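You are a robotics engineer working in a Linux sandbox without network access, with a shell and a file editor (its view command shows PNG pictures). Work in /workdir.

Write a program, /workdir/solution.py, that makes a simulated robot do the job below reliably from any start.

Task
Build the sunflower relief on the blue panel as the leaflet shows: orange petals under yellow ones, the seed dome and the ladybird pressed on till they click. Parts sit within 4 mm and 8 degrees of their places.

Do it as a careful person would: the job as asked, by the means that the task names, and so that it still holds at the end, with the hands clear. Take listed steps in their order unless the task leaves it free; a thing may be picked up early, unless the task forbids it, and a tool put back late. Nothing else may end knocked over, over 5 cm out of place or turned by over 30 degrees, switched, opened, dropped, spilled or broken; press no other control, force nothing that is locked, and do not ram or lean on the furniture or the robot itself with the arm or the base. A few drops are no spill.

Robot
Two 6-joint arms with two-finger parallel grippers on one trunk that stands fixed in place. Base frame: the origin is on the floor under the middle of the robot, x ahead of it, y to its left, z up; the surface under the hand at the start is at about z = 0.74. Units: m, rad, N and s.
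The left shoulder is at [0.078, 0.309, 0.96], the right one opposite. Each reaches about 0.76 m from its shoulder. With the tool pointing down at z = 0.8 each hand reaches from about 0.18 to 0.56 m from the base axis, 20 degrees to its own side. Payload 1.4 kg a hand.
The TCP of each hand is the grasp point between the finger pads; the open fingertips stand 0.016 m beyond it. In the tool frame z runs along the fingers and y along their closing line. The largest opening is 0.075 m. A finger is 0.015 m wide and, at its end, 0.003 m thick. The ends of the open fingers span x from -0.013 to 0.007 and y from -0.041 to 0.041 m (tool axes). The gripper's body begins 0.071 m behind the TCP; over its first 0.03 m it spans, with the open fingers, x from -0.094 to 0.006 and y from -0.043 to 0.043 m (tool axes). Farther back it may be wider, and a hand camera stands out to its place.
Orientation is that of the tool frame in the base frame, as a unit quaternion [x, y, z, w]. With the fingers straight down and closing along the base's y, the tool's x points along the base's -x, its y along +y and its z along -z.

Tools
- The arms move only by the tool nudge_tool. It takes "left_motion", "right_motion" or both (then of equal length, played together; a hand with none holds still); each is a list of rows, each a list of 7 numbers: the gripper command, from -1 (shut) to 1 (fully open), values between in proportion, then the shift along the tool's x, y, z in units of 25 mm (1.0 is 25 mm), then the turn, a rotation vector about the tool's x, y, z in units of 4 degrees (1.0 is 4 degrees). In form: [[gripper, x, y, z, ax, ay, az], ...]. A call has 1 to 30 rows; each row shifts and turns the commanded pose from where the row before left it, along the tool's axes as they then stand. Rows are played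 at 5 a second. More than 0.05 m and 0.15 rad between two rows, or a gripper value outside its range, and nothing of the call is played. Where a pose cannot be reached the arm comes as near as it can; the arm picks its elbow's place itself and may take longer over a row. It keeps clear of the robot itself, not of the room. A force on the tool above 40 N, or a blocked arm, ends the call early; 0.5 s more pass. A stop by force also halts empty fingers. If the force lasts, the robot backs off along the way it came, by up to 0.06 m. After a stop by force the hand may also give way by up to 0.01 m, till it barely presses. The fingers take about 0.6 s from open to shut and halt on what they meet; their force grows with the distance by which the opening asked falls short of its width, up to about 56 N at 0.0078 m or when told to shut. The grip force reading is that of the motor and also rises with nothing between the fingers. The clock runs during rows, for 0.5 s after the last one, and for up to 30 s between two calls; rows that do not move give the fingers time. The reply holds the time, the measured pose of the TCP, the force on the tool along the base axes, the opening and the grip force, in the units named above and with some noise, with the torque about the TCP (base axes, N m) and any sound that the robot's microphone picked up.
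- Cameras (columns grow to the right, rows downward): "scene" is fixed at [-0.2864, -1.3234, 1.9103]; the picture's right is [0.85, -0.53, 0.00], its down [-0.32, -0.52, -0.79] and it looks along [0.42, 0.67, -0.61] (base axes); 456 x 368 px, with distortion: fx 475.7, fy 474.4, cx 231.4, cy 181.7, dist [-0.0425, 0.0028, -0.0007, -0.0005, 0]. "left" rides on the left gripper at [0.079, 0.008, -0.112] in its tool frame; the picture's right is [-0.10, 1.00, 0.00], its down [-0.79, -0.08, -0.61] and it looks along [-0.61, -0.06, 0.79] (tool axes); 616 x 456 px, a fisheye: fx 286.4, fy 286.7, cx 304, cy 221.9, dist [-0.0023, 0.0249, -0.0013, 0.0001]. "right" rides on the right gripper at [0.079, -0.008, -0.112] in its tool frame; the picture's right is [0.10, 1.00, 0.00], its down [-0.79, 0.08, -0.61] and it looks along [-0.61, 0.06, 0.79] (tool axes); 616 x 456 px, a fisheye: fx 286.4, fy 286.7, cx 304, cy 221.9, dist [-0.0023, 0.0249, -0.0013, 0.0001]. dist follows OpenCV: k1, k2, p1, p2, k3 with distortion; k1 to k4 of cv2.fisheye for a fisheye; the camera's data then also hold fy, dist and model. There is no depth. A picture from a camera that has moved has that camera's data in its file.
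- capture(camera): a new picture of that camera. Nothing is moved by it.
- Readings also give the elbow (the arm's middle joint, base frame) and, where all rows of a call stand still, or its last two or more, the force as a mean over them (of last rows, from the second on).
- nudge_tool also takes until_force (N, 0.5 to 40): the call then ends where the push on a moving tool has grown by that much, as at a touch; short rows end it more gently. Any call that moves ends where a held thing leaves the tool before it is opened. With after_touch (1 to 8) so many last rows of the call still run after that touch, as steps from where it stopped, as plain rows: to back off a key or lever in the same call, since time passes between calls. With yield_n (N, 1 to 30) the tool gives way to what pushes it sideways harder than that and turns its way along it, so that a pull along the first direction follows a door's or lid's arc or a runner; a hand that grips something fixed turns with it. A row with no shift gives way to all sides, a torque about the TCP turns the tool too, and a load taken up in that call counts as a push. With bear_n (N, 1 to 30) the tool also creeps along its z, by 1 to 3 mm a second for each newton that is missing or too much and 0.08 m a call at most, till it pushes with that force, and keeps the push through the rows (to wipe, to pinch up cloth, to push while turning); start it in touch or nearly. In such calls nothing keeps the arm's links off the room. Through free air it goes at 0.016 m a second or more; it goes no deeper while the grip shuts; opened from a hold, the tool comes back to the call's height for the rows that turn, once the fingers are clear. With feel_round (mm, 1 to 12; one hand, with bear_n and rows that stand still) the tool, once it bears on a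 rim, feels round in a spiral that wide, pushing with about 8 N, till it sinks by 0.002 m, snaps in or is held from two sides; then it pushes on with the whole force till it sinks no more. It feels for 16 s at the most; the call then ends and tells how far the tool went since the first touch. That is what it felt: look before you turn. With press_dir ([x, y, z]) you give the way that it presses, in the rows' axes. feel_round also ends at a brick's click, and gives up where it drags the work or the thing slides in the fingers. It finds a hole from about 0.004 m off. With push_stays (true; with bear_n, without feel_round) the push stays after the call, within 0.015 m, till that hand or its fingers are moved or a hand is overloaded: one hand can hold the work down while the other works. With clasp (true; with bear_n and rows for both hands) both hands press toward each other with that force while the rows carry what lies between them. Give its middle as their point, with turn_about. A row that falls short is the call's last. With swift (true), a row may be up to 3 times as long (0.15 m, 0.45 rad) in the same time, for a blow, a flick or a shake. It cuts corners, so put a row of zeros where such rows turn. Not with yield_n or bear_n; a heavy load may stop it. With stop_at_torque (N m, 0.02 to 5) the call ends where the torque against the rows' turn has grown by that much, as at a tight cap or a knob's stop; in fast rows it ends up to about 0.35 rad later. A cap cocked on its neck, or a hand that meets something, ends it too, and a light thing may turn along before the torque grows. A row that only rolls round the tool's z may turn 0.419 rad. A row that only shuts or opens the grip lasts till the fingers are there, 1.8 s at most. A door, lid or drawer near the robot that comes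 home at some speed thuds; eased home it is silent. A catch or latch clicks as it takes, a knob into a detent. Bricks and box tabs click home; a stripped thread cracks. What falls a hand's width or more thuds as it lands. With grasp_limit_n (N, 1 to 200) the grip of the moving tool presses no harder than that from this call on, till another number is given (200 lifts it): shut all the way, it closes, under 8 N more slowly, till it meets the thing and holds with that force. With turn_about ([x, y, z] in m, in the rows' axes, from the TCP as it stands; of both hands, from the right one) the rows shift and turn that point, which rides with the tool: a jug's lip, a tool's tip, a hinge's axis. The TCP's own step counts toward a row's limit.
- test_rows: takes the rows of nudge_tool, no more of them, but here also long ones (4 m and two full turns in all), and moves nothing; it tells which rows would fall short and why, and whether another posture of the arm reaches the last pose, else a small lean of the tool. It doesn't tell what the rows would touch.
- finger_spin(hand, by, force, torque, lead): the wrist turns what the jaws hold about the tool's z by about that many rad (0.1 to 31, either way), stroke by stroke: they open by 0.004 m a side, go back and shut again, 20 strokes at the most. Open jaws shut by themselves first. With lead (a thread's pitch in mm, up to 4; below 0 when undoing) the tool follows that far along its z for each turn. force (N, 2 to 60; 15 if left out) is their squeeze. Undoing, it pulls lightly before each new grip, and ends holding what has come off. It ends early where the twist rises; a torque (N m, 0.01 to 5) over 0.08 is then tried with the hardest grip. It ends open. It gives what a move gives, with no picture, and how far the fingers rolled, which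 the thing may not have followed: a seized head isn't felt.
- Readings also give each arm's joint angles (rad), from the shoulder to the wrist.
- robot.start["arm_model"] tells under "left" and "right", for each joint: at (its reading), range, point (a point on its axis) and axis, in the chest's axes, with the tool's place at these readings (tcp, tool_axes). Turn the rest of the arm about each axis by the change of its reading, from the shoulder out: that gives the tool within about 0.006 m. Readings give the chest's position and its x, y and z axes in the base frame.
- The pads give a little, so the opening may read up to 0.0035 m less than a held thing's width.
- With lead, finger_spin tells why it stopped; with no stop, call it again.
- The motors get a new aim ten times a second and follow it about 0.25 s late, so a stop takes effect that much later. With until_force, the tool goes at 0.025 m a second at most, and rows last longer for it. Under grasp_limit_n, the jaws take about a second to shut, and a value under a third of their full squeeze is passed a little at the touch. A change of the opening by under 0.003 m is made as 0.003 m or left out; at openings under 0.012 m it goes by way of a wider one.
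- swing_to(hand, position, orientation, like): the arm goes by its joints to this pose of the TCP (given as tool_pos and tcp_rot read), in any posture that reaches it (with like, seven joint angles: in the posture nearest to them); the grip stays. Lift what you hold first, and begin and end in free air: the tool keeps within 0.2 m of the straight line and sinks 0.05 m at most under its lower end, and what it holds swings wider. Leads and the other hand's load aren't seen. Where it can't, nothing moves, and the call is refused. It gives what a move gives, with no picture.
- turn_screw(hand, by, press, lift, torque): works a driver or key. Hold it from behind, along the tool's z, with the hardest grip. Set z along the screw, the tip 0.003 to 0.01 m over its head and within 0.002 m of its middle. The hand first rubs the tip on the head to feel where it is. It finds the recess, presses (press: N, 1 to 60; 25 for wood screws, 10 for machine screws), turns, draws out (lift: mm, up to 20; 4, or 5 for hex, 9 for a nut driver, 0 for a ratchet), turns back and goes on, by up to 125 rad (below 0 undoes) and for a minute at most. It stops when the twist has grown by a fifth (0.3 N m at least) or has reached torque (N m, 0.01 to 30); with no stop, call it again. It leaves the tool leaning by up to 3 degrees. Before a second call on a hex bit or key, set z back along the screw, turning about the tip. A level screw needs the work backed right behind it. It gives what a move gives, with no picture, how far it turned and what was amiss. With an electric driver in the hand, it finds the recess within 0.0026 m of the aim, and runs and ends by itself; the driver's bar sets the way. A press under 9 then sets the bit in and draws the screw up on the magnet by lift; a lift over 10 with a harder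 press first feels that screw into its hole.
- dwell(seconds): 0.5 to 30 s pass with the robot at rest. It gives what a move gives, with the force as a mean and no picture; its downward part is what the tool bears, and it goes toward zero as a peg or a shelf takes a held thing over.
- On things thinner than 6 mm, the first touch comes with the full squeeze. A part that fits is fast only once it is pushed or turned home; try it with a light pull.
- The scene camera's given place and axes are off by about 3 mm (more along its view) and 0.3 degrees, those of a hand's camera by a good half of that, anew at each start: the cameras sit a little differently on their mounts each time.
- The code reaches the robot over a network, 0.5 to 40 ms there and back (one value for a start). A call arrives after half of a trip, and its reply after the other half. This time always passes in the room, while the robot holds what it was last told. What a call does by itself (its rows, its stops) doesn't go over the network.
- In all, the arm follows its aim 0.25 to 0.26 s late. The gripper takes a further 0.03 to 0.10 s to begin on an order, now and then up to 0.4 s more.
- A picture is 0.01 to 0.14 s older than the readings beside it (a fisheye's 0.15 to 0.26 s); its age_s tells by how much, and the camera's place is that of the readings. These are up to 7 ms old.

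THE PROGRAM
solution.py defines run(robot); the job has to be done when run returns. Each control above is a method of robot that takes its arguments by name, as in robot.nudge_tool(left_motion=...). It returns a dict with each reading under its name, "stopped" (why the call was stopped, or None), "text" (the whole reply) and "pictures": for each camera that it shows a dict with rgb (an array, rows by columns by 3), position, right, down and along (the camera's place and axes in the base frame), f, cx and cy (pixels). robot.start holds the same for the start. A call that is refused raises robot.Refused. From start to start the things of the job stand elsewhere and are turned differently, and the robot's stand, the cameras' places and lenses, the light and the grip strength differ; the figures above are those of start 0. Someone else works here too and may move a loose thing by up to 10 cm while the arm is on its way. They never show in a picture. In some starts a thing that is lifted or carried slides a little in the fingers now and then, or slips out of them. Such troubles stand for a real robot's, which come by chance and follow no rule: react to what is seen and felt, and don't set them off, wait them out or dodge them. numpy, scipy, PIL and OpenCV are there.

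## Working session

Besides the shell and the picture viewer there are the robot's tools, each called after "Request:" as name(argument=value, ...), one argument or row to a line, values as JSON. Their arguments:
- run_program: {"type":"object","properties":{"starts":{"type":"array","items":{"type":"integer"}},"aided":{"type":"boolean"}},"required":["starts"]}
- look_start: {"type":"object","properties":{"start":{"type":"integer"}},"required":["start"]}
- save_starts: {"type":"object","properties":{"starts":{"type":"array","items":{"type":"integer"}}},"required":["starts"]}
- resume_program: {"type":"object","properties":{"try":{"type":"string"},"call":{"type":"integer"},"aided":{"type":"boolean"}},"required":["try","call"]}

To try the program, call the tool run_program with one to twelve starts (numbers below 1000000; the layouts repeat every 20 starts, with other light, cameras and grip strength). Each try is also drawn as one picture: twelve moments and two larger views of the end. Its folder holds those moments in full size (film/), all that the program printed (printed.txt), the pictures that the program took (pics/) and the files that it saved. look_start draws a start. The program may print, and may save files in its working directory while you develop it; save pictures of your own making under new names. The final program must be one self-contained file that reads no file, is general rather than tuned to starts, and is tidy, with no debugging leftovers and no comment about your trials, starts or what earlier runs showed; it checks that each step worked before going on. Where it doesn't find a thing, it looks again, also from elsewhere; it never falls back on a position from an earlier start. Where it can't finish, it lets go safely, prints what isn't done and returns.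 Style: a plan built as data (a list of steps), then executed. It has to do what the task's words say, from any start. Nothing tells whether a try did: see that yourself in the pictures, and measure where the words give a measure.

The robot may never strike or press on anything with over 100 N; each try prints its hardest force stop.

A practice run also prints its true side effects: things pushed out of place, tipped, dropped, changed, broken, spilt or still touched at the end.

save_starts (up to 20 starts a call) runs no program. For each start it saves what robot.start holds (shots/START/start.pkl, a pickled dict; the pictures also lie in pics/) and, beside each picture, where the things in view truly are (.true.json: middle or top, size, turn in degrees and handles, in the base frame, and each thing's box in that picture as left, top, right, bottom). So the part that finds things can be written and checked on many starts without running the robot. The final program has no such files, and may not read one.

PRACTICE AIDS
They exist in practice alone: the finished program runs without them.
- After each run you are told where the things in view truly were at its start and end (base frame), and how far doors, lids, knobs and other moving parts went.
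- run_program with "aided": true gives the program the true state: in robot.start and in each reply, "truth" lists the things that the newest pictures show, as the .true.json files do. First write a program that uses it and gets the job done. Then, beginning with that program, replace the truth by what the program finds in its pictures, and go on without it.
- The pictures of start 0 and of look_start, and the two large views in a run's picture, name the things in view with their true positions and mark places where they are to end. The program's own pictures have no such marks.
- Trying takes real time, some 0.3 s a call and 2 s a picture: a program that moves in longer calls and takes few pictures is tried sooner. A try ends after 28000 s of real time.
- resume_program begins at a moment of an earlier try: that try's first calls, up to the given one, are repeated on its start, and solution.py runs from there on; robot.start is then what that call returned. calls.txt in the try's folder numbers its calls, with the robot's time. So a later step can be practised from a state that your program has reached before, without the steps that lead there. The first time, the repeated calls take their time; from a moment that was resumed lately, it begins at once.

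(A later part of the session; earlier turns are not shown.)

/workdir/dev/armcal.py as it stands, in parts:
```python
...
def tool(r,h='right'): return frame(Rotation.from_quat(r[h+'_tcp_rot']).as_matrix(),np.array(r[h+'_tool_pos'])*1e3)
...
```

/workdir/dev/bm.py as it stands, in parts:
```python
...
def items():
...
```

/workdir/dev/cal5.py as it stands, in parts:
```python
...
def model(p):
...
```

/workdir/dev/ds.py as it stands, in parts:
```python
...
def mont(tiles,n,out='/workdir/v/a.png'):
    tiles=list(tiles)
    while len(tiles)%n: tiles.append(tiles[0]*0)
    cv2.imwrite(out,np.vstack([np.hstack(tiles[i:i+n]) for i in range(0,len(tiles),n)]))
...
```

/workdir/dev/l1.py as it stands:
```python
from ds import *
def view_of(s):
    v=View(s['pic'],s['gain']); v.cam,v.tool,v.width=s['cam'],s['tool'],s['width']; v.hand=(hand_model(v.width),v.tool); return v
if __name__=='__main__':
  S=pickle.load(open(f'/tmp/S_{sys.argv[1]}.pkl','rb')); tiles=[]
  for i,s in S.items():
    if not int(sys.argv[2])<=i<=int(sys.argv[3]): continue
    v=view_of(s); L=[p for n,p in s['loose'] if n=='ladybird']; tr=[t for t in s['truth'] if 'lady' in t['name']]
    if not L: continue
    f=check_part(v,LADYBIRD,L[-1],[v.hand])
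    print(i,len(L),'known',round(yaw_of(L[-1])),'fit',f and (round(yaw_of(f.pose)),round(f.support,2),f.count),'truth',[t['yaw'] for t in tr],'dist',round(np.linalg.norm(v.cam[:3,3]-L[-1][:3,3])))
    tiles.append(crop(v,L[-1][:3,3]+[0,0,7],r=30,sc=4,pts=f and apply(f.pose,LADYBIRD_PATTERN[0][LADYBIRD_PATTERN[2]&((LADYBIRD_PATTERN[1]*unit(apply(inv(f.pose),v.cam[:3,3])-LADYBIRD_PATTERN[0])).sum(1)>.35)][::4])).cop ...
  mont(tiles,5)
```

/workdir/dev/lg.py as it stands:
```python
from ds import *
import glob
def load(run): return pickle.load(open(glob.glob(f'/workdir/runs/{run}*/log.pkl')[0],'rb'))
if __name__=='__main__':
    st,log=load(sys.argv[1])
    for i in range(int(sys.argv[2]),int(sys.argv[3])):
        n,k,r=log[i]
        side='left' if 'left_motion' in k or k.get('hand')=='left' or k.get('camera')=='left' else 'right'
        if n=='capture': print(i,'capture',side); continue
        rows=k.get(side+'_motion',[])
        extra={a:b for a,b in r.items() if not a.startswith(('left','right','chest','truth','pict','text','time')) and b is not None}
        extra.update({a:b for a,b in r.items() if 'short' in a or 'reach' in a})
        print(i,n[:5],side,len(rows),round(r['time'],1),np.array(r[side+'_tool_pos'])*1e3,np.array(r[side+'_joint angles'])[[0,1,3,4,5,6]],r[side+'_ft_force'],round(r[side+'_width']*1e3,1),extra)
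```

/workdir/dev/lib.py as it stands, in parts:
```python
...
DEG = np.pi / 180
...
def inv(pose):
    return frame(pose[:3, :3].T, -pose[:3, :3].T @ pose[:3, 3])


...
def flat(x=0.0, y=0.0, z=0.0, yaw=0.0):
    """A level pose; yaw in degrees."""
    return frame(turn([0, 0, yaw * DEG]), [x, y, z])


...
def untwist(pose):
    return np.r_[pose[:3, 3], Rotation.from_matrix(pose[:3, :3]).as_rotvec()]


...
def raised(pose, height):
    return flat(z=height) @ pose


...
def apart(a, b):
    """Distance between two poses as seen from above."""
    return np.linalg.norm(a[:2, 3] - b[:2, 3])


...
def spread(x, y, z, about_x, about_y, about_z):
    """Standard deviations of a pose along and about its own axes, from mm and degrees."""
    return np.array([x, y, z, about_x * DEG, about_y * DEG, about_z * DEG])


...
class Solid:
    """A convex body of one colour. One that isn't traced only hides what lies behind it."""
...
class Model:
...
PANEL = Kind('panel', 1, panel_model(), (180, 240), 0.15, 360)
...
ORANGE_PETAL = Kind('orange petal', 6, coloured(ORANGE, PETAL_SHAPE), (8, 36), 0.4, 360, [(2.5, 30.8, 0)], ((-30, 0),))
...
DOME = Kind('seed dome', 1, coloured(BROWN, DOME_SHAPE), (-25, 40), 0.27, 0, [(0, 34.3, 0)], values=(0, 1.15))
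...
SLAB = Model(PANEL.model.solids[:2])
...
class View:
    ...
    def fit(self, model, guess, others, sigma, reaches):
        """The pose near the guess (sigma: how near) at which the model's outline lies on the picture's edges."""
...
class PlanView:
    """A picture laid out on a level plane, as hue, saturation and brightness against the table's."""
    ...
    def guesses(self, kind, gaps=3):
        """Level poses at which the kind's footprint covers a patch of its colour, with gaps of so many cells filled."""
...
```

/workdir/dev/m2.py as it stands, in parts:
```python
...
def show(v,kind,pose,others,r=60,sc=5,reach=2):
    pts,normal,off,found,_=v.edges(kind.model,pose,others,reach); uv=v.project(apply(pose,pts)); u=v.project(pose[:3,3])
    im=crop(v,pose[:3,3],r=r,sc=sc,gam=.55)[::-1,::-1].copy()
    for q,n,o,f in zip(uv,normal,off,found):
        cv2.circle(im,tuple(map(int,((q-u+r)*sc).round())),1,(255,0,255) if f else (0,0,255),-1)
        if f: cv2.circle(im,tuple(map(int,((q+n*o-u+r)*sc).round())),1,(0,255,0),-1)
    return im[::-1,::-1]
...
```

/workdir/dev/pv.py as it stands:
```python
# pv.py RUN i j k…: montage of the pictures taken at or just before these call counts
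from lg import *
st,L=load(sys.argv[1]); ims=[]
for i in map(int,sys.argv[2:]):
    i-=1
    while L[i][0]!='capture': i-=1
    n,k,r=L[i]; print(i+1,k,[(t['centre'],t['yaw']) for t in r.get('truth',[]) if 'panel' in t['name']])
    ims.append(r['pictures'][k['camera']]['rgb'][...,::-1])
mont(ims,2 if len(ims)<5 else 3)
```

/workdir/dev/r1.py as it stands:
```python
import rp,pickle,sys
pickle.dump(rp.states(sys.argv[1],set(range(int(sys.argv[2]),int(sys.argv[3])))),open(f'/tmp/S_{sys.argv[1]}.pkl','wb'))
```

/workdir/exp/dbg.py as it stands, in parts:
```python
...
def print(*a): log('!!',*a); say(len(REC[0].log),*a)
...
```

View /workdir/runs/024_start1015/film.png

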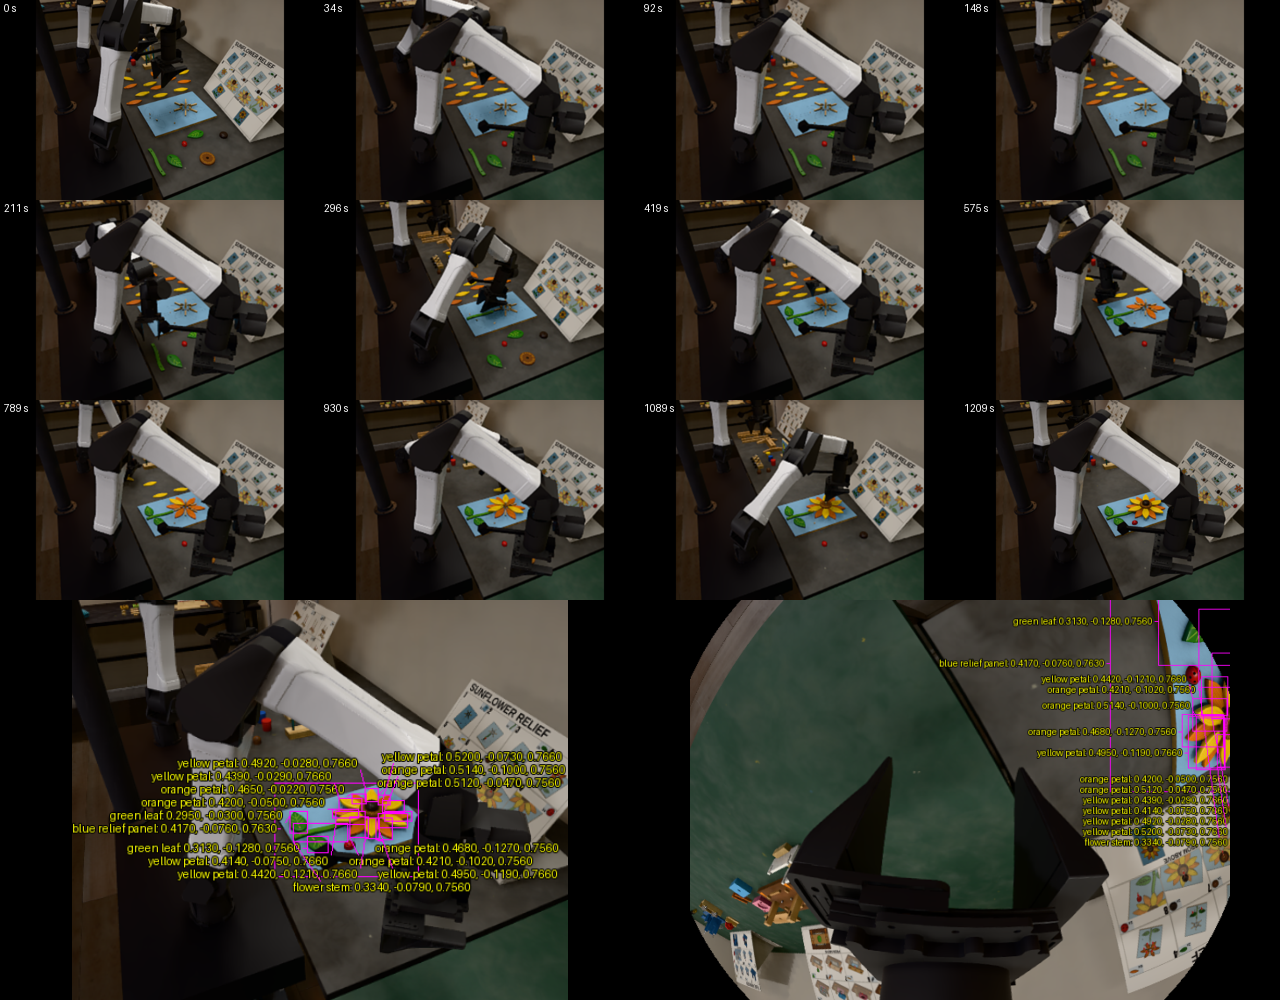

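```bash
cd /workdir; f(){ echo "--- $1"; awk -v a=$2 -v b=$3 '$1>=a && $1<=b' runs/024_start$1/log.txt | cut -c1-130; }; f 2017 632 648; f 2017 728 768; f 6004 352 366;  f 8002 250 286 | grep -v -E "^[0-9]+ (panel|slid|hand)"; f 8002 448 462
```

```text
--- 2017
632 touch [ 4.3  1.6 -0.7] [0.1 0.5 5. ]
633 pulled [-34.6 -20.    0. ] [ 7.1  2.2 -8.8] [ 6.7 -2.   2.6]
636 panel 0.78 286
636 == yellow petal relay left 23 1.02 1.84 [645.9  11.9] [464.   0.]
639 panel 0.81 158
640 down [ 8.4  3.   9.4  0.  -1.7  0.3] [-0.2  0.3  2. ]
640 !! the fingers met something beside the yellow petal; looking again
644 panel 0.83 180
644 == yellow petal drag left -760 0.74 0.35 [645.8  11.1] [611.1  31.1]
647 panel 0.77 207
--- 2017
731 panel 0.83 754
731 left [-0.5  0.6  1.  -0.5 -0.1 -0. ] 0.97 67
731 == seed dome relay right 7 0.27 1.37 [ 670.2 -405.3] [ 384. -464.]
735 panel 1.0 19
735 panel 1.0 19
735 !! the seed dome is not where it was seen; looking again
739 panel 1.0 21
739 panel 1.0 21
741 panel 0.84 527
741 search seed dome
741 == seed dome relay right 7 0.28 1.37 [ 673.4 -403.1] [ 384. -464.]
744 panel 1.0 15
744 panel 0.93 14
744 !! the seed dome is not where it was seen; looking again
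748 panel 1.0 17
748 panel 1.0 17
750 panel 0.84 525
750 search seed dome
750 == seed dome relay right 7 0.28 1.37 [ 673.2 -403. ] [ 384. -464.]
753 panel 1.0 14
753 panel 1.0 14
753 !! the seed dome is not where it was seen; looking again
757 panel 1.0 17
757 panel 1.0 17
759 panel 0.84 514
759 search seed dome
759 == seed dome drag right -158 1.89 0.35 [ 672.6 -403.3] [ 652.6 -368.6]
763 panel 1.0 0
763 panel 1.0 0
766 touch [-2.  -0.1 -3.7] [0.3 0.3 4.3]
767 pulled [-20.   34.6   0. ] [-0.6 -6.5 -3.5] [ 4.8 -3.1  2.7]
--- 6004
352 panel 0.77 74
352 panel 0.78 75
353 down [-0.5  4.2  3.4  0.7  0.6  0.1] [-1.1 -0.5  0.9]
357 hand [-2.5 -0.2 -1.6 -0.2  0.5  0. ] 0.91 86 29.6
359 panel 0.92 690
359 hand [-2.3 -0.1 -1.6 -0.6 -0.1  0. ] 0.96 91 29.6
361 panel 0.0 0
361 panel 0.0 0
361 !! the panel is not seen; looking again
365 hand [-2.8 -0.1 -1.5 -0.3  1.5  0. ] 0.87 84 29.6
--- 8002
250 miss [-2.9 -0.6  9.8] 0.87 530 [-3.   2.5  5.3]
251 feel  [[-0.0004, -0.0002, -0.0026]]
253 miss [-3.6 -0.3 10.7] 0.83 500 [ 3.  -2.  -1.6]
255 miss [ 3.  -3.9 21.5] 0.92 604 [-2.8  1.9 -0.1]
257 miss [ 0.4 -2.4 16.8] 0.91 592 [-1.6  1.4  2.7]
259 miss [ 0.1 -2.2 16.7] 0.92 601 [ 2.5 -0.2  3.6]
261 miss [-0.5 -1.7 16.4] 0.92 602 [ 3.2 -0.3  3.5]
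263 miss [-3.1 -0.3  8.6] 0.88 569 [-2.1  2.2  2.6]
266 miss [-3.6 -0.1  8.8] 0.89 577 [ 3.3 -0.8  7. ]
267 feel  [[0.0005, -0.0001, -0.0016]]
269 miss [-4.8 -0.1 12. ] 0.91 580 [ 5.3 -2.9 -2.2]
271 miss [ 6.3  7.7 18.1] 0.93 621 [-1.   0.7  0.7]
273 miss [ 4.   3.2 12.4] 0.9 598 [ 1.   0.1 -0.1]
275 miss [ 5.   3.3 11.9] 0.89 587 [ 0.4 -0.   0.6]
277 miss [6.6 4.8 9.9] 0.89 572 [ 2.6 -1.3  1.4]
279 miss [ 8.   5.3 10.7] 0.91 580 [-1.7  2.5  1. ]
282 miss [7.3 4.6 8.4] 0.91 577 [ 2.1 -0.2  4.8]
283 feel  [[0.0008, -0.0007, -0.0003]]
285 miss [6.3 3.3 8.8] 0.89 551 [-5.5  4.7  0.4]
285 !! the orange petal does not go on; looking again
--- 8002
448 panel 0.94 648
448 hand [ 0.4  0.2  0.1  0.   1.1 -0.5] 0.78 57 29.4
448 miss [ 4.8  6.7 17.2] 0.94 648 [-1.1  1.6  2.2]
450 panel 0.93 634
450 hand [ 0.4  0.1  0.1 -0.1  1.4 -0.4] 0.81 63 29.4
450 miss [ 4.5  7.4 17.1] 0.93 634 [ 2.  -0.9  2.3]
452 panel 0.93 638
452 hand [ 0.5  0.2  0.2  0.   1.8 -0.6] 0.81 63 29.4
452 miss [ 3.9  6.9 17.1] 0.93 638 [ 1.3 -0.5  2.4]
454 panel 0.93 635
454 hand [ 0.5  0.1  0.1 -0.2  4.2 -0.6] 0.74 58 29.4
454 slid? [-0.2  0.2  2.1  0.1  9.2 -0.8] 0.76 62
454 miss [ 3.8  6.8 16.6] 0.93 635 [-3.   2.8  3.5]
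457 panel 0.91 612
457 hand [ 1.3 -0.  -0.7 -0.1  6.6 -1.4] 0.63 48 29.4
457 slid? [-0.5  0.1  1.1 -0.1 16.6 -1.8] 0.81 73
457 miss [ 4.2  7.8 17.5] 0.91 612 [-0.3  0.4  7.4]
458 feel  [[-0.0008, 0.0026, -0.0005]]
460 panel 0.0 0
460 panel 0.18 111
460 !! the panel is not seen; looking again
```

```bash
cd /workdir; f(){ echo "--- $1"; awk -v a=$2 -v b=$3 '$1>=a && $1<=b' runs/024_start$1/log.txt | cut -c1-130; };  f 8002 224 250 | grep -v -E "^[0-9]+ (panel|slid)"; f 8002 430 447; grep == runs/024_start6004/log.txt | awk '$1>340 && $1<375'; cd dev; python lg.py 024_start8002 234 251 | grep -v capture; python lg.py 024_start8002 444 460 | grep -v capture; python lg.py 024_start6004 357 362; python pv.py 024_start8002 244 257 448 457
```

```text
--- 8002
225 left [-0.3  0.   0.4  2.1 -1.4  0. ] 0.93 79
225 == orange petal seat left 31 0.29 1.91 [592.2  95. ] [514.1 -68.9]
231 down [-0.1  0.2  0.2  0.1  0.2 -0.1] [-3.1  1.1  3.4]
235 hand [ 1.2  0.1 -0.9 -0.  -0.2  0.1] 0.94 64 29.4
237 hand [ 0.7  0.4 -0.7  0.5  0.7 -0.6] 0.59 37 29.4
239 hand [ 0.8  0.3 -0.5 -0.4  0.8 -0.5] 0.71 41 29.4
239 miss [-1.  -1.9 23.1] 0.93 603 [ 2.3 -1.1  0.1]
241 hand [ 1.3  0.1 -0.9 -0.1 -0.4  0. ] 0.82 51 29.4
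241 miss [-1.1 -1.9 12. ] 0.89 557 [ 1.8 -1.   0.8]
243 hand [1.1 0.1 0.1 0.3 1.2 0.1] 0.67 43 29.4
243 miss [1.2 1.1 8.1] 0.84 516 [-2.8  1.8  0.7]
245 hand [ 0.2 -0.  -0.1 -0.2 -0.2  0. ] 0.83 55 29.4
245 miss [-1.8 -0.9 11.4] 0.88 554 [0.1 0.1 0.8]
247 hand [-0.1 -0.   0.4  0.   0.7  0.1] 0.74 50 29.4
247 miss [-2.  -0.  10.7] 0.85 531 [ 0.6 -0.5  0.3]
250 hand [-0.2 -0.   0.5  0.1  1.3 -0. ] 0.7 48 29.4
250 miss [-2.9 -0.6  9.8] 0.87 530 [-3.   2.5  5.3]
--- 8002
430 panel 0.91 633
430 hand [ 1.6 -0.1 -0.6 -0.3  5.4 -0.4] 0.79 54 29.4
430 miss [ 2.3 -3.  21.5] 0.91 633 [-0.1  0.1  0.4]
432 panel 0.89 604
432 hand [ 1.7 -0.  -0.7 -0.3  5.4 -0.6] 0.82 54 29.4
432 miss [-1.2 -1.6 11. ] 0.89 604 [ 0.2  0.2 -0.2]
434 panel 0.87 595
434 hand [ 1.7 -0.1 -0.7 -0.4  5.4 -0.6] 0.81 56 29.4
434 miss [-1.5 -0.6  9.6] 0.87 595 [-1.2  0.6 -0. ]
436 panel 0.88 596
436 hand [ 1.7 -0.  -0.7 -0.3  5.4 -0.7] 0.77 54 29.4
436 miss [-1.7  0.6  8.9] 0.88 596 [-2.1  1.7  0.5]
438 panel 0.88 600
438 hand [ 1.6 -0.1 -0.7 -0.5  5.4 -0.4] 0.8 57 29.4
438 miss [-1.3  0.8  7.4] 0.88 600 [-1.2  0.6  0.3]
441 panel 0.88 589
441 hand [ 1.6 -0.  -0.7 -0.3  5.7 -0.8] 0.76 51 29.4
441 miss [-4.  -0.8  7.6] 0.88 589 [-1.4  1.4  3.9]
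442 feel  [[-0.0004, -0.0002, -0.0024]]
444 panel 0.87 575
444 hand [ 1.9 -0.  -1.2 -0.2  6.5 -1.7] 0.54 39 29.4
444 slid? [ 0.6 -0.1 -0.2 -0.2 11.4 -1.3] 0.81 64
444 miss [-5.2 -0.3  9.7] 0.87 575 [ 7.  -4.3  0.4]
446 panel 0.92 641
446 hand [-0.2  0.3  0.5  0.2  1.5 -0.5] 0.66 48 29.4
446 slid? [-0.1  0.2  1.6  0.3  3.1 -0.4] 0.71 55
446 miss [ 7.2  5.4 20.8] 0.92 641 [-1.3  1.4 -0.7]
346 == orange petal seat right 5 0.22 0.84 [401.2  22.8] [ 613.2 -232.9]
372 == orange petal seat right 6 0.22 1.16 [ 529.4 -414.8] [ 613.4 -232.9]
235 nudge left 23 390.6 [518.3 -66.4 817.8] [ 0.57  1.11  0.85  0.72  0.98 -0.91] [1.0, -1.0, -0.3] 29.4 {}
237 nudge left 8 393.0 [517.7 -72.4 797.5] [ 0.58  1.15  0.86  0.67  1.   -0.9 ] [1.4, 0.6, 0.3] 29.4 {}
239 nudge left 6 395.0 [516.9 -72.8 787.4] [ 0.58  1.16  0.88  0.64  1.   -0.89] [0.0, 0.3, 0.6] 29.4 {}
241 nudge left 6 396.9 [515.  -72.3 782.5] [ 0.58  1.16  0.89  0.63  0.99 -0.89] [-1.3, 0.2, 0.2] 29.4 {}
243 nudge left 6 398.9 [516.8 -75.2 785.4] [ 0.58  1.16  0.89  0.62  0.98 -0.9 ] [0.0, -0.4, 0.5] 29.4 {}
245 nudge left 6 400.8 [516.3 -74.6 784.1] [ 0.58  1.16  0.89  0.61  0.98 -0.89] [0.4, -0.2, 0.6] 29.4 {}
247 nudge left 5 402.6 [517.4 -74.7 782.4] [ 0.58  1.17  0.89  0.61  0.98 -0.89] [-1.5, 1.1, 2.8] 29.4 {}
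248 nudge left 18 406.7 [516.7 -75.1 780.4] [ 0.57  1.18  0.89  0.61  0.96 -0.89] [-1.6, 1.0, 5.0] 29.4 {}
250 nudge left 3 423.9 [517.7 -72.6 777.1] [ 0.57  1.15  0.97  0.53  0.95 -0.9 ] [-3.5, 0.9, 5.1] 29.4 {'the left tool went since the first touch': [-0.0004, -0.0002, -0.0026]}
444 nudge left 13 810.8 [516.  -72.3 794.9] [ 0.63  1.38  0.35  1.06  1.17 -0.89] [-2.4, 2.3, 0.3] 29.4 {}
446 nudge left 9 813.4 [512.8 -75.1 791.7] [ 0.64  1.37  0.39  1.03  1.19 -0.88] [-1.0, 1.3, 1.7] 29.4 {}
448 nudge left 9 815.8 [513.1 -76.  791.5] [ 0.64  1.38  0.36  1.05  1.19 -0.88] [2.0, 0.3, 2.7] 29.4 {}
450 nudge left 8 818.1 [513.1 -76.3 790.7] [ 0.64  1.37  0.38  1.03  1.19 -0.88] [-0.5, 0.5, 3.5] 29.4 {}
452 nudge left 8 820.3 [513.7 -77.  789.2] [ 0.64  1.39  0.35  1.04  1.19 -0.88] [-2.0, 2.5, 2.8] 29.4 {}
454 nudge left 10 823.1 [512.5 -76.5 783.2] [ 0.65  1.39  0.38  1.03  1.22 -0.87] [1.9, -0.3, 6.1] 29.4 {}
455 nudge left 15 826.6 [512.6 -76.9 781.9] [ 0.66  1.41  0.33  1.05  1.24 -0.87] [-1.2, 1.5, 6.9] 29.4 {}
457 nudge left 3 843.7 [514.2 -70.6 781.6] [ 0.64  1.48  0.2   1.13  1.22 -0.88] [-1.3, 1.0, 8.2] 29.4 {'the left tool went since the first touch': [-0.0008, 0.0026, -0.0005], 'left hand out of reach, approached as far as the arm can': "row 3 (row 3: the arm can't take that pose from this posture; short by 0.0 m and 0.0 rad)"}
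458 swing left 0 844.4 [506.3 -67.2 768. ] [ 0.64  1.5   0.19  1.15  1.21 -0.88] [-2.3, 0.9, -2.0] 29.4 {}
357 nudge right 29 627.4 [ 602.9 -247.3  812.6] [ 0.08  1.21  0.59  1.07  1.41 -0.47] [0.1, -0.1, -0.2] 29.6 {}
358 capture right
359 nudge right 8 629.7 [ 608.  -249.3  784.3] [ 0.08  1.37  0.38  1.15  1.4  -0.48] [5.1, -0.4, -0.5] 29.6 {}
360 capture right
361 nudge right 9 632.3 [ 585.3 -249.9  798.9] [ 0.08  1.29  0.49  1.2   1.39 -0.48] [-6.9, -0.3, 0.2] 29.6 {}
243 {'camera': 'left'} [([0.466, -0.124, 0.763], -91.0)]
257 {'camera': 'left'} [([0.466, -0.124, 0.763], -91.0)]
448 {'camera': 'left'} [([0.467, -0.125, 0.763], -91.0)]
457 {'camera': 'left'} [([0.467, -0.125, 0.763], -91.0)]
```

View /workdir/v/a.png

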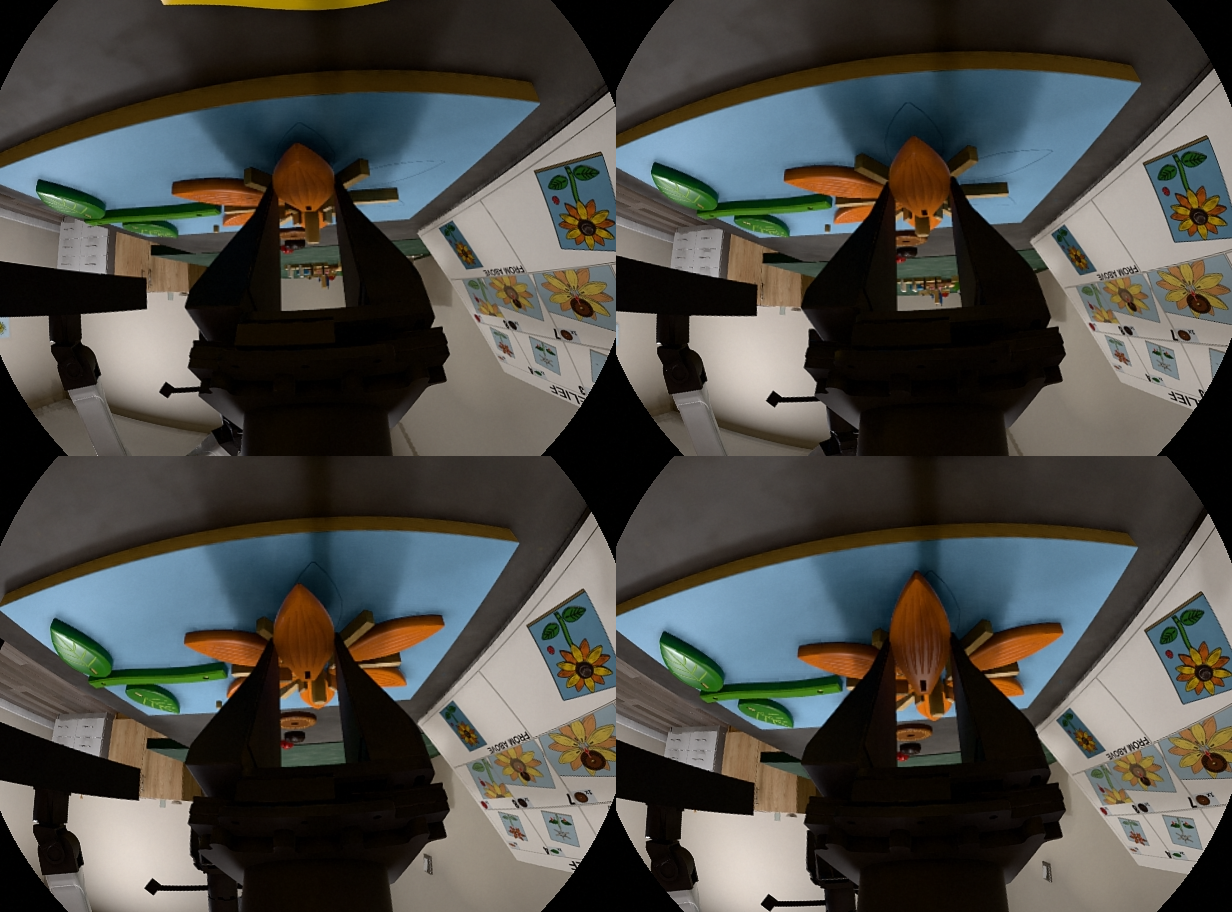

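```bash
cd /workdir/dev; export OMP_NUM_THREADS=1 OPENBLAS_NUM_THREADS=1; python r1.py 024_start6004 355 390; python - <<'E'
from l1 import *
from lg import load
S=pickle.load(open('/tmp/S_024_start6004.pkl','rb')); print(list(S)); st,L=load('024_start6004')
def six(T): u=untwist(T); return np.r_[u[:3],u[3:]/DEG]
ims=[]
for i in S:
    s=S[i]; v=view_of(s); relief=Model([Solid(*a) for a in s['relief']],PANEL.model.lines)
    if s['grip'] is None: continue
    part=[(ORANGE_PETAL.model,v.tool@inv(s['grip']))]
    f=max((v.fit(relief,s['bpanel']@flat(dx),[v.hand,*part],spread(5,5,4,1,1,1),(20,12,7,4,2,2)) for dx in (-10,0,10,20)),key=lambda f:f.count)
    print(i,round(f.support,2),f.count,six(inv(s['bpanel'])@f.pose),np.array(L[i-1][2]['right_joint angles']),L[i-1][2]['right_ft_force'],s['pic']['age_s'])
    if i in (358,360): ims.append(s['pic']['rgb'][...,::-1])
mont(ims,2)
n,k,r=L[359]; print(np.array(k['right_motion'])); print(r['text'][:900])
E
```

```text
[356, 358, 360, 364, 371, 374, 379, 381, 383, 385, 387, 389]
356 0.8 191 [-2.21 -0.23 -0.34  0.09  0.83 -0.21] [0.74 0.93 0.   1.1  1.26 1.9  1.76] [-0.3, 0.0, -0.5] 0.195
358 0.92 691 [ 5.47  0.78  0.92  0.18  0.07 -0.16] [ 0.08  1.21  0.    0.59  1.07  1.41 -0.47] [0.1, -0.1, -0.2] 0.17
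360 0.93 742 [-5.03 -0.12 -7.54 -0.06  2.97 -0.11] [ 0.08  1.37  0.    0.38  1.15  1.4  -0.48] [5.1, -0.4, -0.5] 0.181
364 0.93 593 [-0.75 -2.49 -0.23 -0.14  0.35 -0.3 ] [-0.28  0.85  0.    1.41  0.61  1.46 -0.31] [0.3, 0.1, 0.6] 0.192
379 0.92 566 [-0.33 -1.3  -0.07 -0.17  0.32 -0.13] [-0.29  0.66  0.    1.67  0.38  1.43 -0.3 ] [1.0, 1.1, -0.4] 0.175
381 0.93 677 [ 0.83  1.79  0.28  0.12  0.08 -0.01] [ 0.06  0.96  0.    1.12  0.64  1.34 -0.47] [-1.1, 0.7, 0.5] 0.197
383 0.9 795 [ 0.82  0.38  0.22  0.16  0.08 -0.19] [ 0.05  1.01  0.    1.11  0.6   1.32 -0.48] [-2.0, -0.4, 0.0] 0.172
385 0.89 828 [ 0.65  0.16  0.54  0.11  0.1  -0.22] [ 0.05  1.02  0.    1.13  0.57  1.32 -0.48] [-0.4, 0.1, 0.3] 0.195
387 0.88 857 [ 0.44 -0.05  0.55  0.1   0.14 -0.24] [ 0.05  1.02  0.    1.13  0.57  1.32 -0.48] [1.2, 0.0, 0.9] 0.172
389 0.87 858 [ 0.51  0.83  0.52  0.11  0.14 -0.14] [ 0.05  1.02  0.    1.14  0.56  1.33 -0.48] [0.9, -0.4, 0.5] 0.196
[[-1.    0.02 -0.04  0.17 -0.04  0.03  0.01]
 [-1.    0.01 -0.05  0.17 -0.04  0.03  0.01]
 [-1.    0.01 -0.05  0.17 -0.04  0.03  0.01]
 [-1.    0.01 -0.05  0.17 -0.04  0.03  0.01]
 [-1.    0.03 -0.    0.11  0.   -0.   -0.  ]
 [-1.    0.03 -0.    0.11 -0.    0.    0.  ]
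 [-1.    0.    0.    0.    0.    0.    0.  ]
 [-1.    0.    0.    0.    0.    0.    0.  ]]
time: 629.7
left_tool_pos: [0.2755, 0.468, 0.977]
left_tcp_rot: [-0.315, 0.949, -0.01, 0.014]
left_ft_force: [0.1, -0.1, 0.3]
left_mean force: [0.2, -0.31, 0.02]
left_torque: [0.02, 0.0, 0.03]
left_width: 0.0503
left_grasp_force: 0.0
left_joint angles: [-0.674, 0.154, 0.0, 1.669, 1.3, 1.543, -0.031]
left_elbow: [0.1071, 0.3382, 1.221]
right_tool_pos: [0.608, -0.2493, 0.7843]
right_tcp_rot: [-0.284, 0.947, 0.059, 0.135]
right_ft_force: [5.1, -0.4, -0.5]
right_mean force: [3.5, 0.46, -0.55]
right_torque: [-0.05, 0.06, -0.04]
right_width: 0.0296
right_grasp_force: 59.6
right_joint angles: [0.077, 1.37, 0.0, 0.38, 1.15, 1.4, -0.485]
right_elbow: [0.3379, -0.2779, 1.013]
right joints allow a turn about the tool's z of: [0.175, -1.571]
chest position: [-0.0, -0.0001, 0.9602]
chest axes: [[1.0, 0.0, 0.0], [0.0, 1.0, 0.0], [0.0, 0.0, 1.0]]
```

View /workdir/v/a.png

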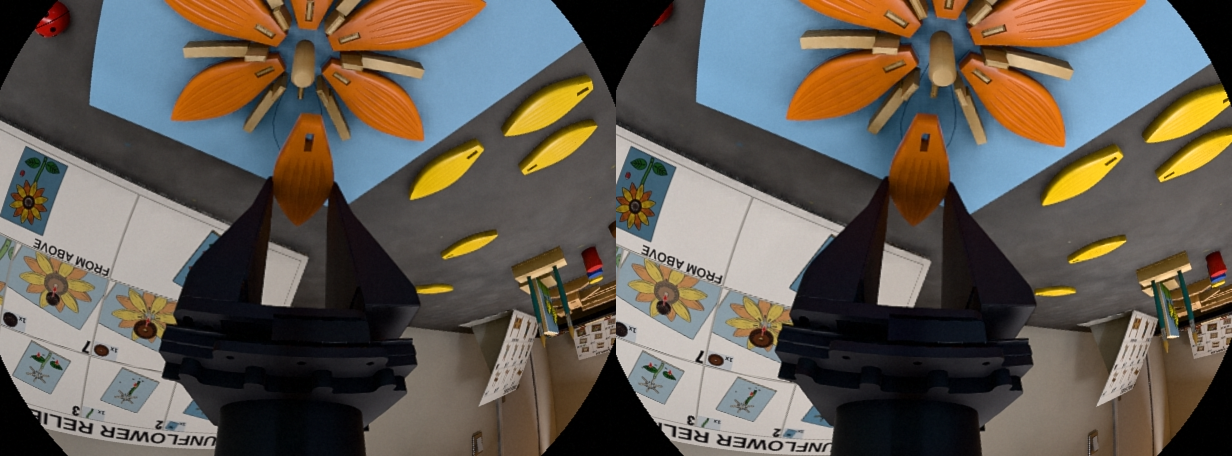

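```bash
cd /workdir/dev; export OMP_NUM_THREADS=1 OPENBLAS_NUM_THREADS=1; python pv.py 024_start2017 735 739; sed -n 190,232p ../src/b_models.py; sed -n 258,270p ../src/b_models.py
```

```text
735 {'camera': 'right'} [([0.478, -0.168, 0.763], -90.0)]
739 {'camera': 'right'} [([0.478, -0.168, 0.763], -90.0)]

class Kind:
    """A kind of thing.

    count: how many the kit has. model: it lies on its base at z = 0. hues, saturation, values: its range of colour.
    symmetry: the turn (degrees) that leaves it the same, 0 if it is round.
    grips: for each way to hold it, the place along x, the width and the turn. sockets: where it takes a tab or a pin.
    """

    def __init__(self, name, count, model, hues, saturation, symmetry, grips=(), sockets=((0, 0),), values=(0.6, 99)):
        self.name, self.count, self.model, self.symmetry = name, count, model, symmetry
        self.hues, self.saturation, self.values, self.sockets = hues, saturation, values, level(sockets, 0)
        self.slot = sockets[0][0] if len(sockets) == 1 else 0
        corners = np.vstack([solid.points for solid in model.solids])
        self.radius, self.height = np.linalg.norm(corners[:, :2], axis=1).max(), corners[:, 2].max()
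        self.points = np.vstack([surface(solid.points, max(5, self.radius / 10)) for solid in model.solids])
        cells = np.argwhere(self.footprint(0, int(self.radius), 2.0))[:, ::-1]
        self.underside = level(2.0 * (cells - int(self.radius)), 0)
        self.turns = [flat(yaw=yaw) for yaw in range(0, 360, symmetry or 30)]
        self.grips = [(flat(x, yaw=yaw + way) @ tilted, width) for x, width, yaw in grips
                      for way in ((0, 180) if symmetry == 360 else (0,)) for tilted in TILTED]

    def like(self, pose, other):
        """The pose, turned by the kind's symmetry to lie most like the other."""
        yaw = yaw_of(inv(pose) @ other)
        return pose @ flat(yaw=self.symmetry * round(yaw / self.symmetry) if self.symmetry else yaw)

    def footprint(self, yaw, size, grid):
        """The thing from above, on a square of so many cells from its middle to its edge."""
        mask = np.zeros((2 * size + 1, 2 * size + 1), np.uint8)
        for solid in self.model.solids:
            paint(mask, apply(flat(yaw=yaw), solid.points)[:, :2] / grid + size, 1)
        return mask


def paint(image, cells, value):
    cv2.fillConvexPoly(image, cv2.convexHull((cells * 16).round().astype(np.int32)), float(value), shift=4)


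def coloured(colour, *pieces):
    return Model([Solid(points, colour) for points in pieces])



PANEL = Kind('panel', 1, panel_model(), (180, 240), 0.15, 360)
STEM = Kind('stem', 1, coloured(GREEN, *stem_pieces()), (65, 125), 0.2, 180, [(0, 12.8, -7.9)], ((-49.6, 2.1), (49.6, -2.1)))
LEAF = Kind('leaf', 2, coloured(GREEN, LEAF_SHAPE), (60, 125), 0.25, 360, [(-8, 41.7, 0)], ((-24.56, 0),))
ORANGE_PETAL = Kind('orange petal', 6, coloured(ORANGE, PETAL_SHAPE), (8, 36), 0.4, 360, [(2.5, 30.8, 0)], ((-30, 0),))
YELLOW_PETAL = Kind('yellow petal', 6, coloured(YELLOW, PETAL_SHAPE), (38, 64), 0.4, 360, [(1.5, 30.8, 0)], ((-30, 0),))
RING = Kind('seed ring', 1, coloured(TAN, RING_SHAPE), (12, 52), 0.4, 0, [(0, 58, 0)])
DOME = Kind('seed dome', 1, coloured(BROWN, DOME_SHAPE), (-25, 40), 0.27, 0, [(0, 34.3, 0)], values=(0, 1.15))
LADYBIRD = Kind('ladybird', 1, LADYBIRD_MODEL, (-20, 14), 0.5, 360, [(-0.5, 21.4, 0), (0.8, 27, 90)])
SLAB = Model(PANEL.model.solids[:2])
PARTS = (STEM, LEAF, ORANGE_PETAL, YELLOW_PETAL, RING, DOME, LADYBIRD)
```

View /workdir/v/a.png

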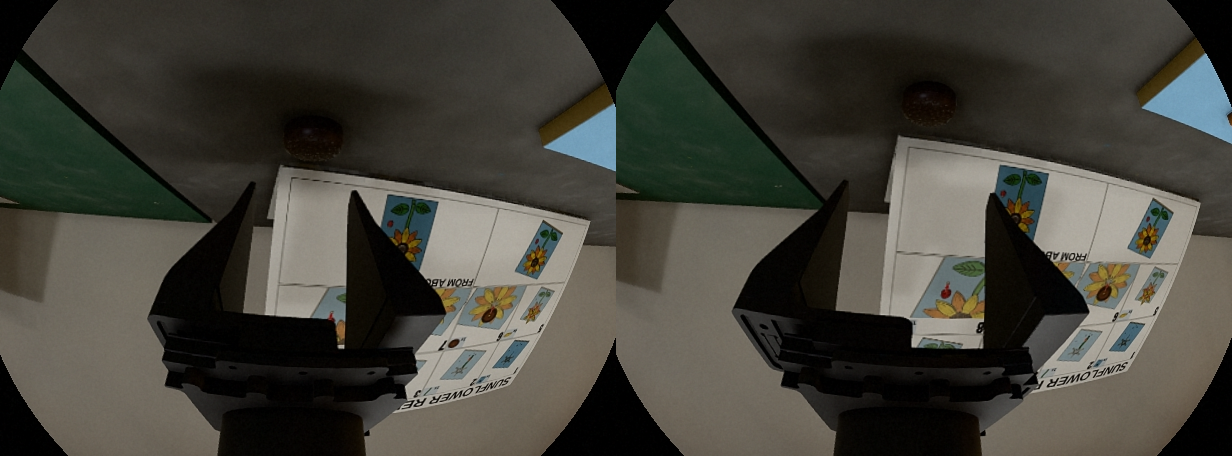

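```bash
cd /workdir/dev; export OMP_NUM_THREADS=1 OPENBLAS_NUM_THREADS=1; sed -i 's/set(range(int(sys.argv\[2\]),int(sys.argv\[3\])))/set(range(int(sys.argv[2]),int(sys.argv[3])))/' r1.py; (python r1.py 024_start2017 0 860 &  python r1.py 024_start8002 0 880; wait); cat m2.py | head -20; cat bm.py; grep -n "^COLOURS" -B2 -A4 ../src/b_models.py;  grep -n "^DOME_SHAPE" ../src/b_models.py
```

```text
from l1 import *
def show(v,kind,pose,others,r=60,sc=5,reach=2):
    pts,normal,off,found,_=v.edges(kind.model,pose,others,reach); uv=v.project(apply(pose,pts)); u=v.project(pose[:3,3])
    im=crop(v,pose[:3,3],r=r,sc=sc,gam=.55)[::-1,::-1].copy()
    for q,n,o,f in zip(uv,normal,off,found):
        cv2.circle(im,tuple(map(int,((q-u+r)*sc).round())),1,(255,0,255) if f else (0,0,255),-1)
        if f: cv2.circle(im,tuple(map(int,((q+n*o-u+r)*sc).round())),1,(0,255,0),-1)
    return im[::-1,::-1]
if __name__=='__main__':
  S=pickle.load(open('/tmp/S_020_start4.pkl','rb')); tiles=[]
  for i,kind,xy in ((468,YELLOW_PETAL,(364,147)),(474,YELLOW_PETAL,(369,147)),(520,YELLOW_PETAL,(626,42)),(529,YELLOW_PETAL,(626,42))):
    s=S[i]; v=view_of(s); L=[p for n,p in s['loose'] if n==kind.name]; p=min(L,key=lambda p:np.hypot(*(p[:2,3]-xy)))
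    f=v.fit(kind.model,p,[v.hand],spread(6, 6, 3, 0.7, 0.7, 15),(7,4,2,2)); tiles.append(show(v,kind,f.pose,[v.hand]))
    print(s['gain'])
  mont(tiles,2)
# benchmark of edge finding on logged views
from l1 import *
import lib,glob,os
K={k.name:k for k in PARTS}
TN={'flower stem':'stem','green leaf':'leaf'}
def items():
    out=[]
    for f in sorted(glob.glob('/tmp/S_0*.pkl')):
        S=pickle.load(open(f,'rb')); keys=[i for i in S if S[i]['bpanel'] is not None]
        near=[];held=[]
        for i in keys:
            s=S[i]
            if s['grip'] is not None: held.append(i)
            else:
                d=[(np.linalg.norm(p[:3,3]-s['tool'][:3,3]),n,p) for n,p in s['loose']]
                if d and min(d,key=lambda e:e[0])[0]<70: near.append((i,*min(d,key=lambda e:e[0])[1:]))
        for i,n,p in near[:45]: out.append(('near',f[7:-4],i,S[i],n,p))
        for i in held[::8]: out.append(('held',f[7:-4],i,S[i],None,None))
    return out
if not os.path.exists('/tmp/BM.pkl'): pickle.dump(items(),open('/tmp/BM.pkl','wb'))
I=pickle.load(open('/tmp/BM.pkl','rb'))
def relief(s): return Model([Solid(*a) for a in s['relief']],PANEL.model.lines)
def bench(tag):
    R={}
    for what,run,i,s,n,p in I:
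        v=view_of(s)
        if what=='near':
            k=K[n]; o=[v.hand,(SLAB,s['bpanel'])]
            f=v.fit(k.model,p,o,spread(6,6,3,.7,.7,15),(7,4,2,2))
            if f.support<.4: continue
            g=[v.fit(k.model,f.pose@twist([x,y,0,0,0,a*DEG]),o,spread(6,6,3,.7,.7,15),(7,4,2,2)) for x,y,a in((4,2,4),(-4,-2,-4))]
            w=v.fit(k.model,f.pose@flat(yaw=180),o,spread(6,6,3,.7,.7,15),(7,4,2,2)).support if k.symmetry==360 else 0
            R.setdefault(n,[]).append((f.support,w,max(apart(h.pose,f.pose) for h in g),f.pose[2,3]-740))
        elif s['panel'] is not None and i%3==0:
            f=v.fit(relief(s),s['bpanel'],[v.hand],spread(5,5,4,1,1,1),(12,7,4,2,2)); R.setdefault('panel',[]).append((f.support,0,0,f.pose[2,3]-752))
    print(tag)
    for n,r in R.items():
        r=np.array(r); print('  %-13s n %3d support p5/p50 %.2f %.2f  <.65: %2d  flipped p50/p95 %.2f %.2f  repeat p50/p90 %.2f %.2f  z %.1f+-%.1f'%(n,len(r),*np.percentile(r[:,0],[5,50]),(r[:,0]<.65).sum(),*np.percentile(r[:,1],[50,95]),*np.percentile(r[:,2],[50,90]),r[:,3].mean(),r[:,3].std()))
def variant(wt,lo):
    def colour_edges(self, uv, normal, before, after, reach):
        steps = np.arange(-reach - 3.5, reach + 3.51, 0.5)
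        at = uv[:, None] + steps[:, None] * normal[:, None]
        rgb, free = sample(self.rgb, at, cv2.INTER_CUBIC), sample(self.free, at, cv2.INTER_NEAREST)
        change, tints = TINTS[before] - TINTS[after], tint(rgb)
        share = np.einsum('ntc,nc->nt', tints - TINTS[after][:, None], change / (change ** 2).sum(1)[:, None])
        sides = lambda a: ((a[:, 3:-11] + a[:, 5:-9]) / 2, (a[:, 9:-5] + a[:, 11:-3]) / 2)
        (a, b), (c, d) = sides(share.clip(-0.25, 1.25)), sides(tints[..., 3])
        fall = change[:, 3:]
        shade = ((c - d) / fall.clip(-1,1) if 0 else (c - d) * np.sign(fall) / 0.07).clip(0, 1) * (abs(fall) > lo) * np.where(fall > 0, a, 1 - b).clip(0, 1)
        score = np.maximum(a - b, wt * shade + 0.5*(a-b)*(wt>0))
        score *= free[:, 3:-11] * free[:, 11:-3]
        rows, best = np.arange(len(uv)), (score * (1 - 0.3 * (steps[7:-7] / reach) ** 2)).argmax(1)
        window = rgb[rows[:, None], best[:, None] + np.arange(15)]
        first, second = window[:, 1:4].mean(1), window[:, 11:14].mean(1)
        scatter = 50 ** 2 * np.eye(3) + sum(0.16 * side[:, :, None] * side[:, None] for side in (first, second))
        profile = (window @ np.linalg.solve(scatter, (first - second)[..., None]))[..., 0]
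        slope = profile[:, :-2] - profile[:, 2:]
        place, sharp = peak(slope[:, :-2] + 2 * slope[:, 1:-1] + slope[:, 2:])
        found = sharp & (score[rows, best] > 0.3) & (np.linalg.norm(first - second, axis=1) > 8)
        return steps[best] + 0.5 * (place + 2), found
    View.colour_edges=colour_edges
if __name__=='__main__':
    print(len(I),TINTS[:,3])
    for a in sys.argv[1:]:
        variant(*eval(a)); bench(a)
1-# ---------------------------------------------------------------- models
2-
3:COLOURS = np.array([(70, 66, 60), (130, 180, 215), (185, 145, 80), (225, 115, 30), (235, 190, 25),
4-                    (72, 140, 30), (135, 82, 28), (48, 26, 18), (200, 25, 20), (20, 21, 23)], float)
5-GREY, BLUE, WOOD, ORANGE, YELLOW, GREEN, TAN, BROWN, RED, BLACK = range(10)
6-
7-
252:DOME_SHAPE = lathe((33.9, 0), (34.4, 8.4), (31, 12), (24.1, 14.4), (12, 16.5))
```

```bash
cd /workdir/dev; export OMP_NUM_THREADS=1 OPENBLAS_NUM_THREADS=1; cat > d1.py <<'E'
# dome in close views
from m2 import *
import glob
out=[]
for f in sorted(glob.glob('/tmp/S_0*.pkl')):
    S=pickle.load(open(f,'rb'))
    for i,s in S.items():
        L=[p for n,p in s['loose'] if n=='seed dome']
        if L and s['grip'] is None:
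            p=min(L,key=lambda p:np.linalg.norm(p[:3,3]-s['tool'][:3,3]))
            if np.linalg.norm(p[:3,3]-s['tool'][:3,3])<90: out.append((f[7:-4],i,s,p))
pickle.dump(out,open('/tmp/DOME.pkl','wb'))
E
python d1.py; cat > d2.py <<'E'
from m2 import *
tiles=[]
for run,i,s,p in pickle.load(open('/tmp/DOME.pkl','rb')):
    v=view_of(s); o=[v.hand,(SLAB,s['bpanel'])]
    f=v.fit(DOME.model,p,o,spread(6,6,3,.7,.7,15),(7,4,2,2)); g=list(PlanView(v,o,745,2.).guesses(DOME))
    fs=[v.fit(DOME.model,raised(h,740),o,spread(6,6,3,.7,.7,15),(7,4,2,2)) for h in g]
    print(run,i,round(f.support,2),f.count,(f.pose-p)[:3,3],[(round(apart(h,p)),round(k.support,2),k.count) for h,k in zip(g,fs) if apart(h,p)<40],s['gain'])
    tiles.append(show(v,DOME,f.pose,o,r=45,sc=3))
mont(tiles[:20],5)
E
python d2.py
```

```text
019_start1 574 0.7 50 [-0.25 -0.02 -0.85] [(1, 0.73, 52), (20, 0.0, 0)] [1.14 1.21 1.33]
019_start2 301 0.0 0 [0. 0. 0.] [(11, 0.33, 26), (11, 0.33, 26)] [1.   1.07 1.18]
019_start2 641 0.79 56 [-0.41  0.13 -1.43] [(1, 0.76, 53)] [1.12 1.06 1.15]
019_start3 682 0.7 49 [ 6.45 -1.96 -2.71] [(9, 0.61, 43), (19, 0.0, 0)] [1.36 1.26 1.3 ]
019_start3 684 0.67 49 [ 6.78 -1.98 -2.36] [(6, 0.73, 53), (19, 0.0, 0)] [1.36 1.26 1.3 ]
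019_start5 596 0.76 54 [ 0.47  0.79 -0.8 ] [(2, 0.76, 54)] [0.95 0.88 0.87]
019_start6 590 0.75 51 [-1.1  -0.39 -1.9 ] [(1, 0.77, 54), (17, 0.0, 0)] [1.13 1.18 1.19]
019_start7 728 0.81 58 [ 0.36  0.61 -1.55] [(1, 0.82, 59)] [1.19 1.12 1.22]
020_start4 325 1.0 0 [0. 0. 0.] [] [0.87 0.93 1.12]
020_start4 468 0.0 0 [0. 0. 0.] [(15, 0.4, 25)] [0.99 1.01 1.19]
020_start4 474 0.0 0 [0. 0. 0.] [(16, 0.37, 23)] [0.99 1.01 1.19]
020_start4 482 0.0 0 [0. 0. 0.] [(16, 0.38, 24)] [0.99 1.01 1.19]
020_start4 488 0.0 0 [0. 0. 0.] [] [0.99 1.01 1.19]
020_start4 494 0.0 0 [0. 0. 0.] [(40, 0.37, 21), (16, 0.29, 18)] [0.99 1.01 1.19]
020_start4 500 0.0 0 [0. 0. 0.] [(15, 0.27, 17)] [0.99 1.01 1.19]
020_start4 506 0.0 0 [0. 0. 0.] [(17, 0.25, 16)] [0.99 1.01 1.19]
020_start4 512 0.0 0 [0. 0. 0.] [] [0.99 1.01 1.19]
020_start4 581 0.0 0 [0. 0. 0.] [(16, 0.33, 21)] [0.99 1.01 1.19]
020_start4 587 0.0 0 [0. 0. 0.] [(39, 0.32, 18), (14, 0.29, 18)] [0.99 1.01 1.19]
020_start4 593 0.0 0 [0. 0. 0.] [(15, 0.37, 23)] [0.99 1.01 1.19]
020_start4 599 0.0 0 [0. 0. 0.] [] [0.99 1.01 1.19]
020_start4 605 0.0 0 [0. 0. 0.] [(15, 0.25, 16)] [0.99 1.01 1.19]
020_start4 613 0.0 0 [0. 0. 0.] [(14, 0.31, 20), (40, 0.31, 18)] [0.99 1.01 1.19]
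024_start2017 734 0.52 36 [ 4.28  2.71 -1.98] [] [1.13 1.1  1.14]
024_start2017 743 0.43 31 [ 1.28 -2.38 -2.4 ] [] [1.13 1.1  1.14]
024_start2017 752 0.28 20 [ 1.69 -2.73 -2.44] [] [1.13 1.1  1.14]
024_start2017 774 1.0 70 [-0.9  -4.85 -1.02] [(4, 1.0, 70), (4, 1.0, 70)] [1.13 1.1  1.14]
024_start8002 318 0.97 62 [ 1.29  2.64 -1.  ] [(2, 0.97, 62)] [1.03 1.03 1.07]
024_start8002 794 0.71 52 [ 0.83 -0.15 -1.25] [(0, 0.69, 51)] [1.03 1.03 1.07]
```

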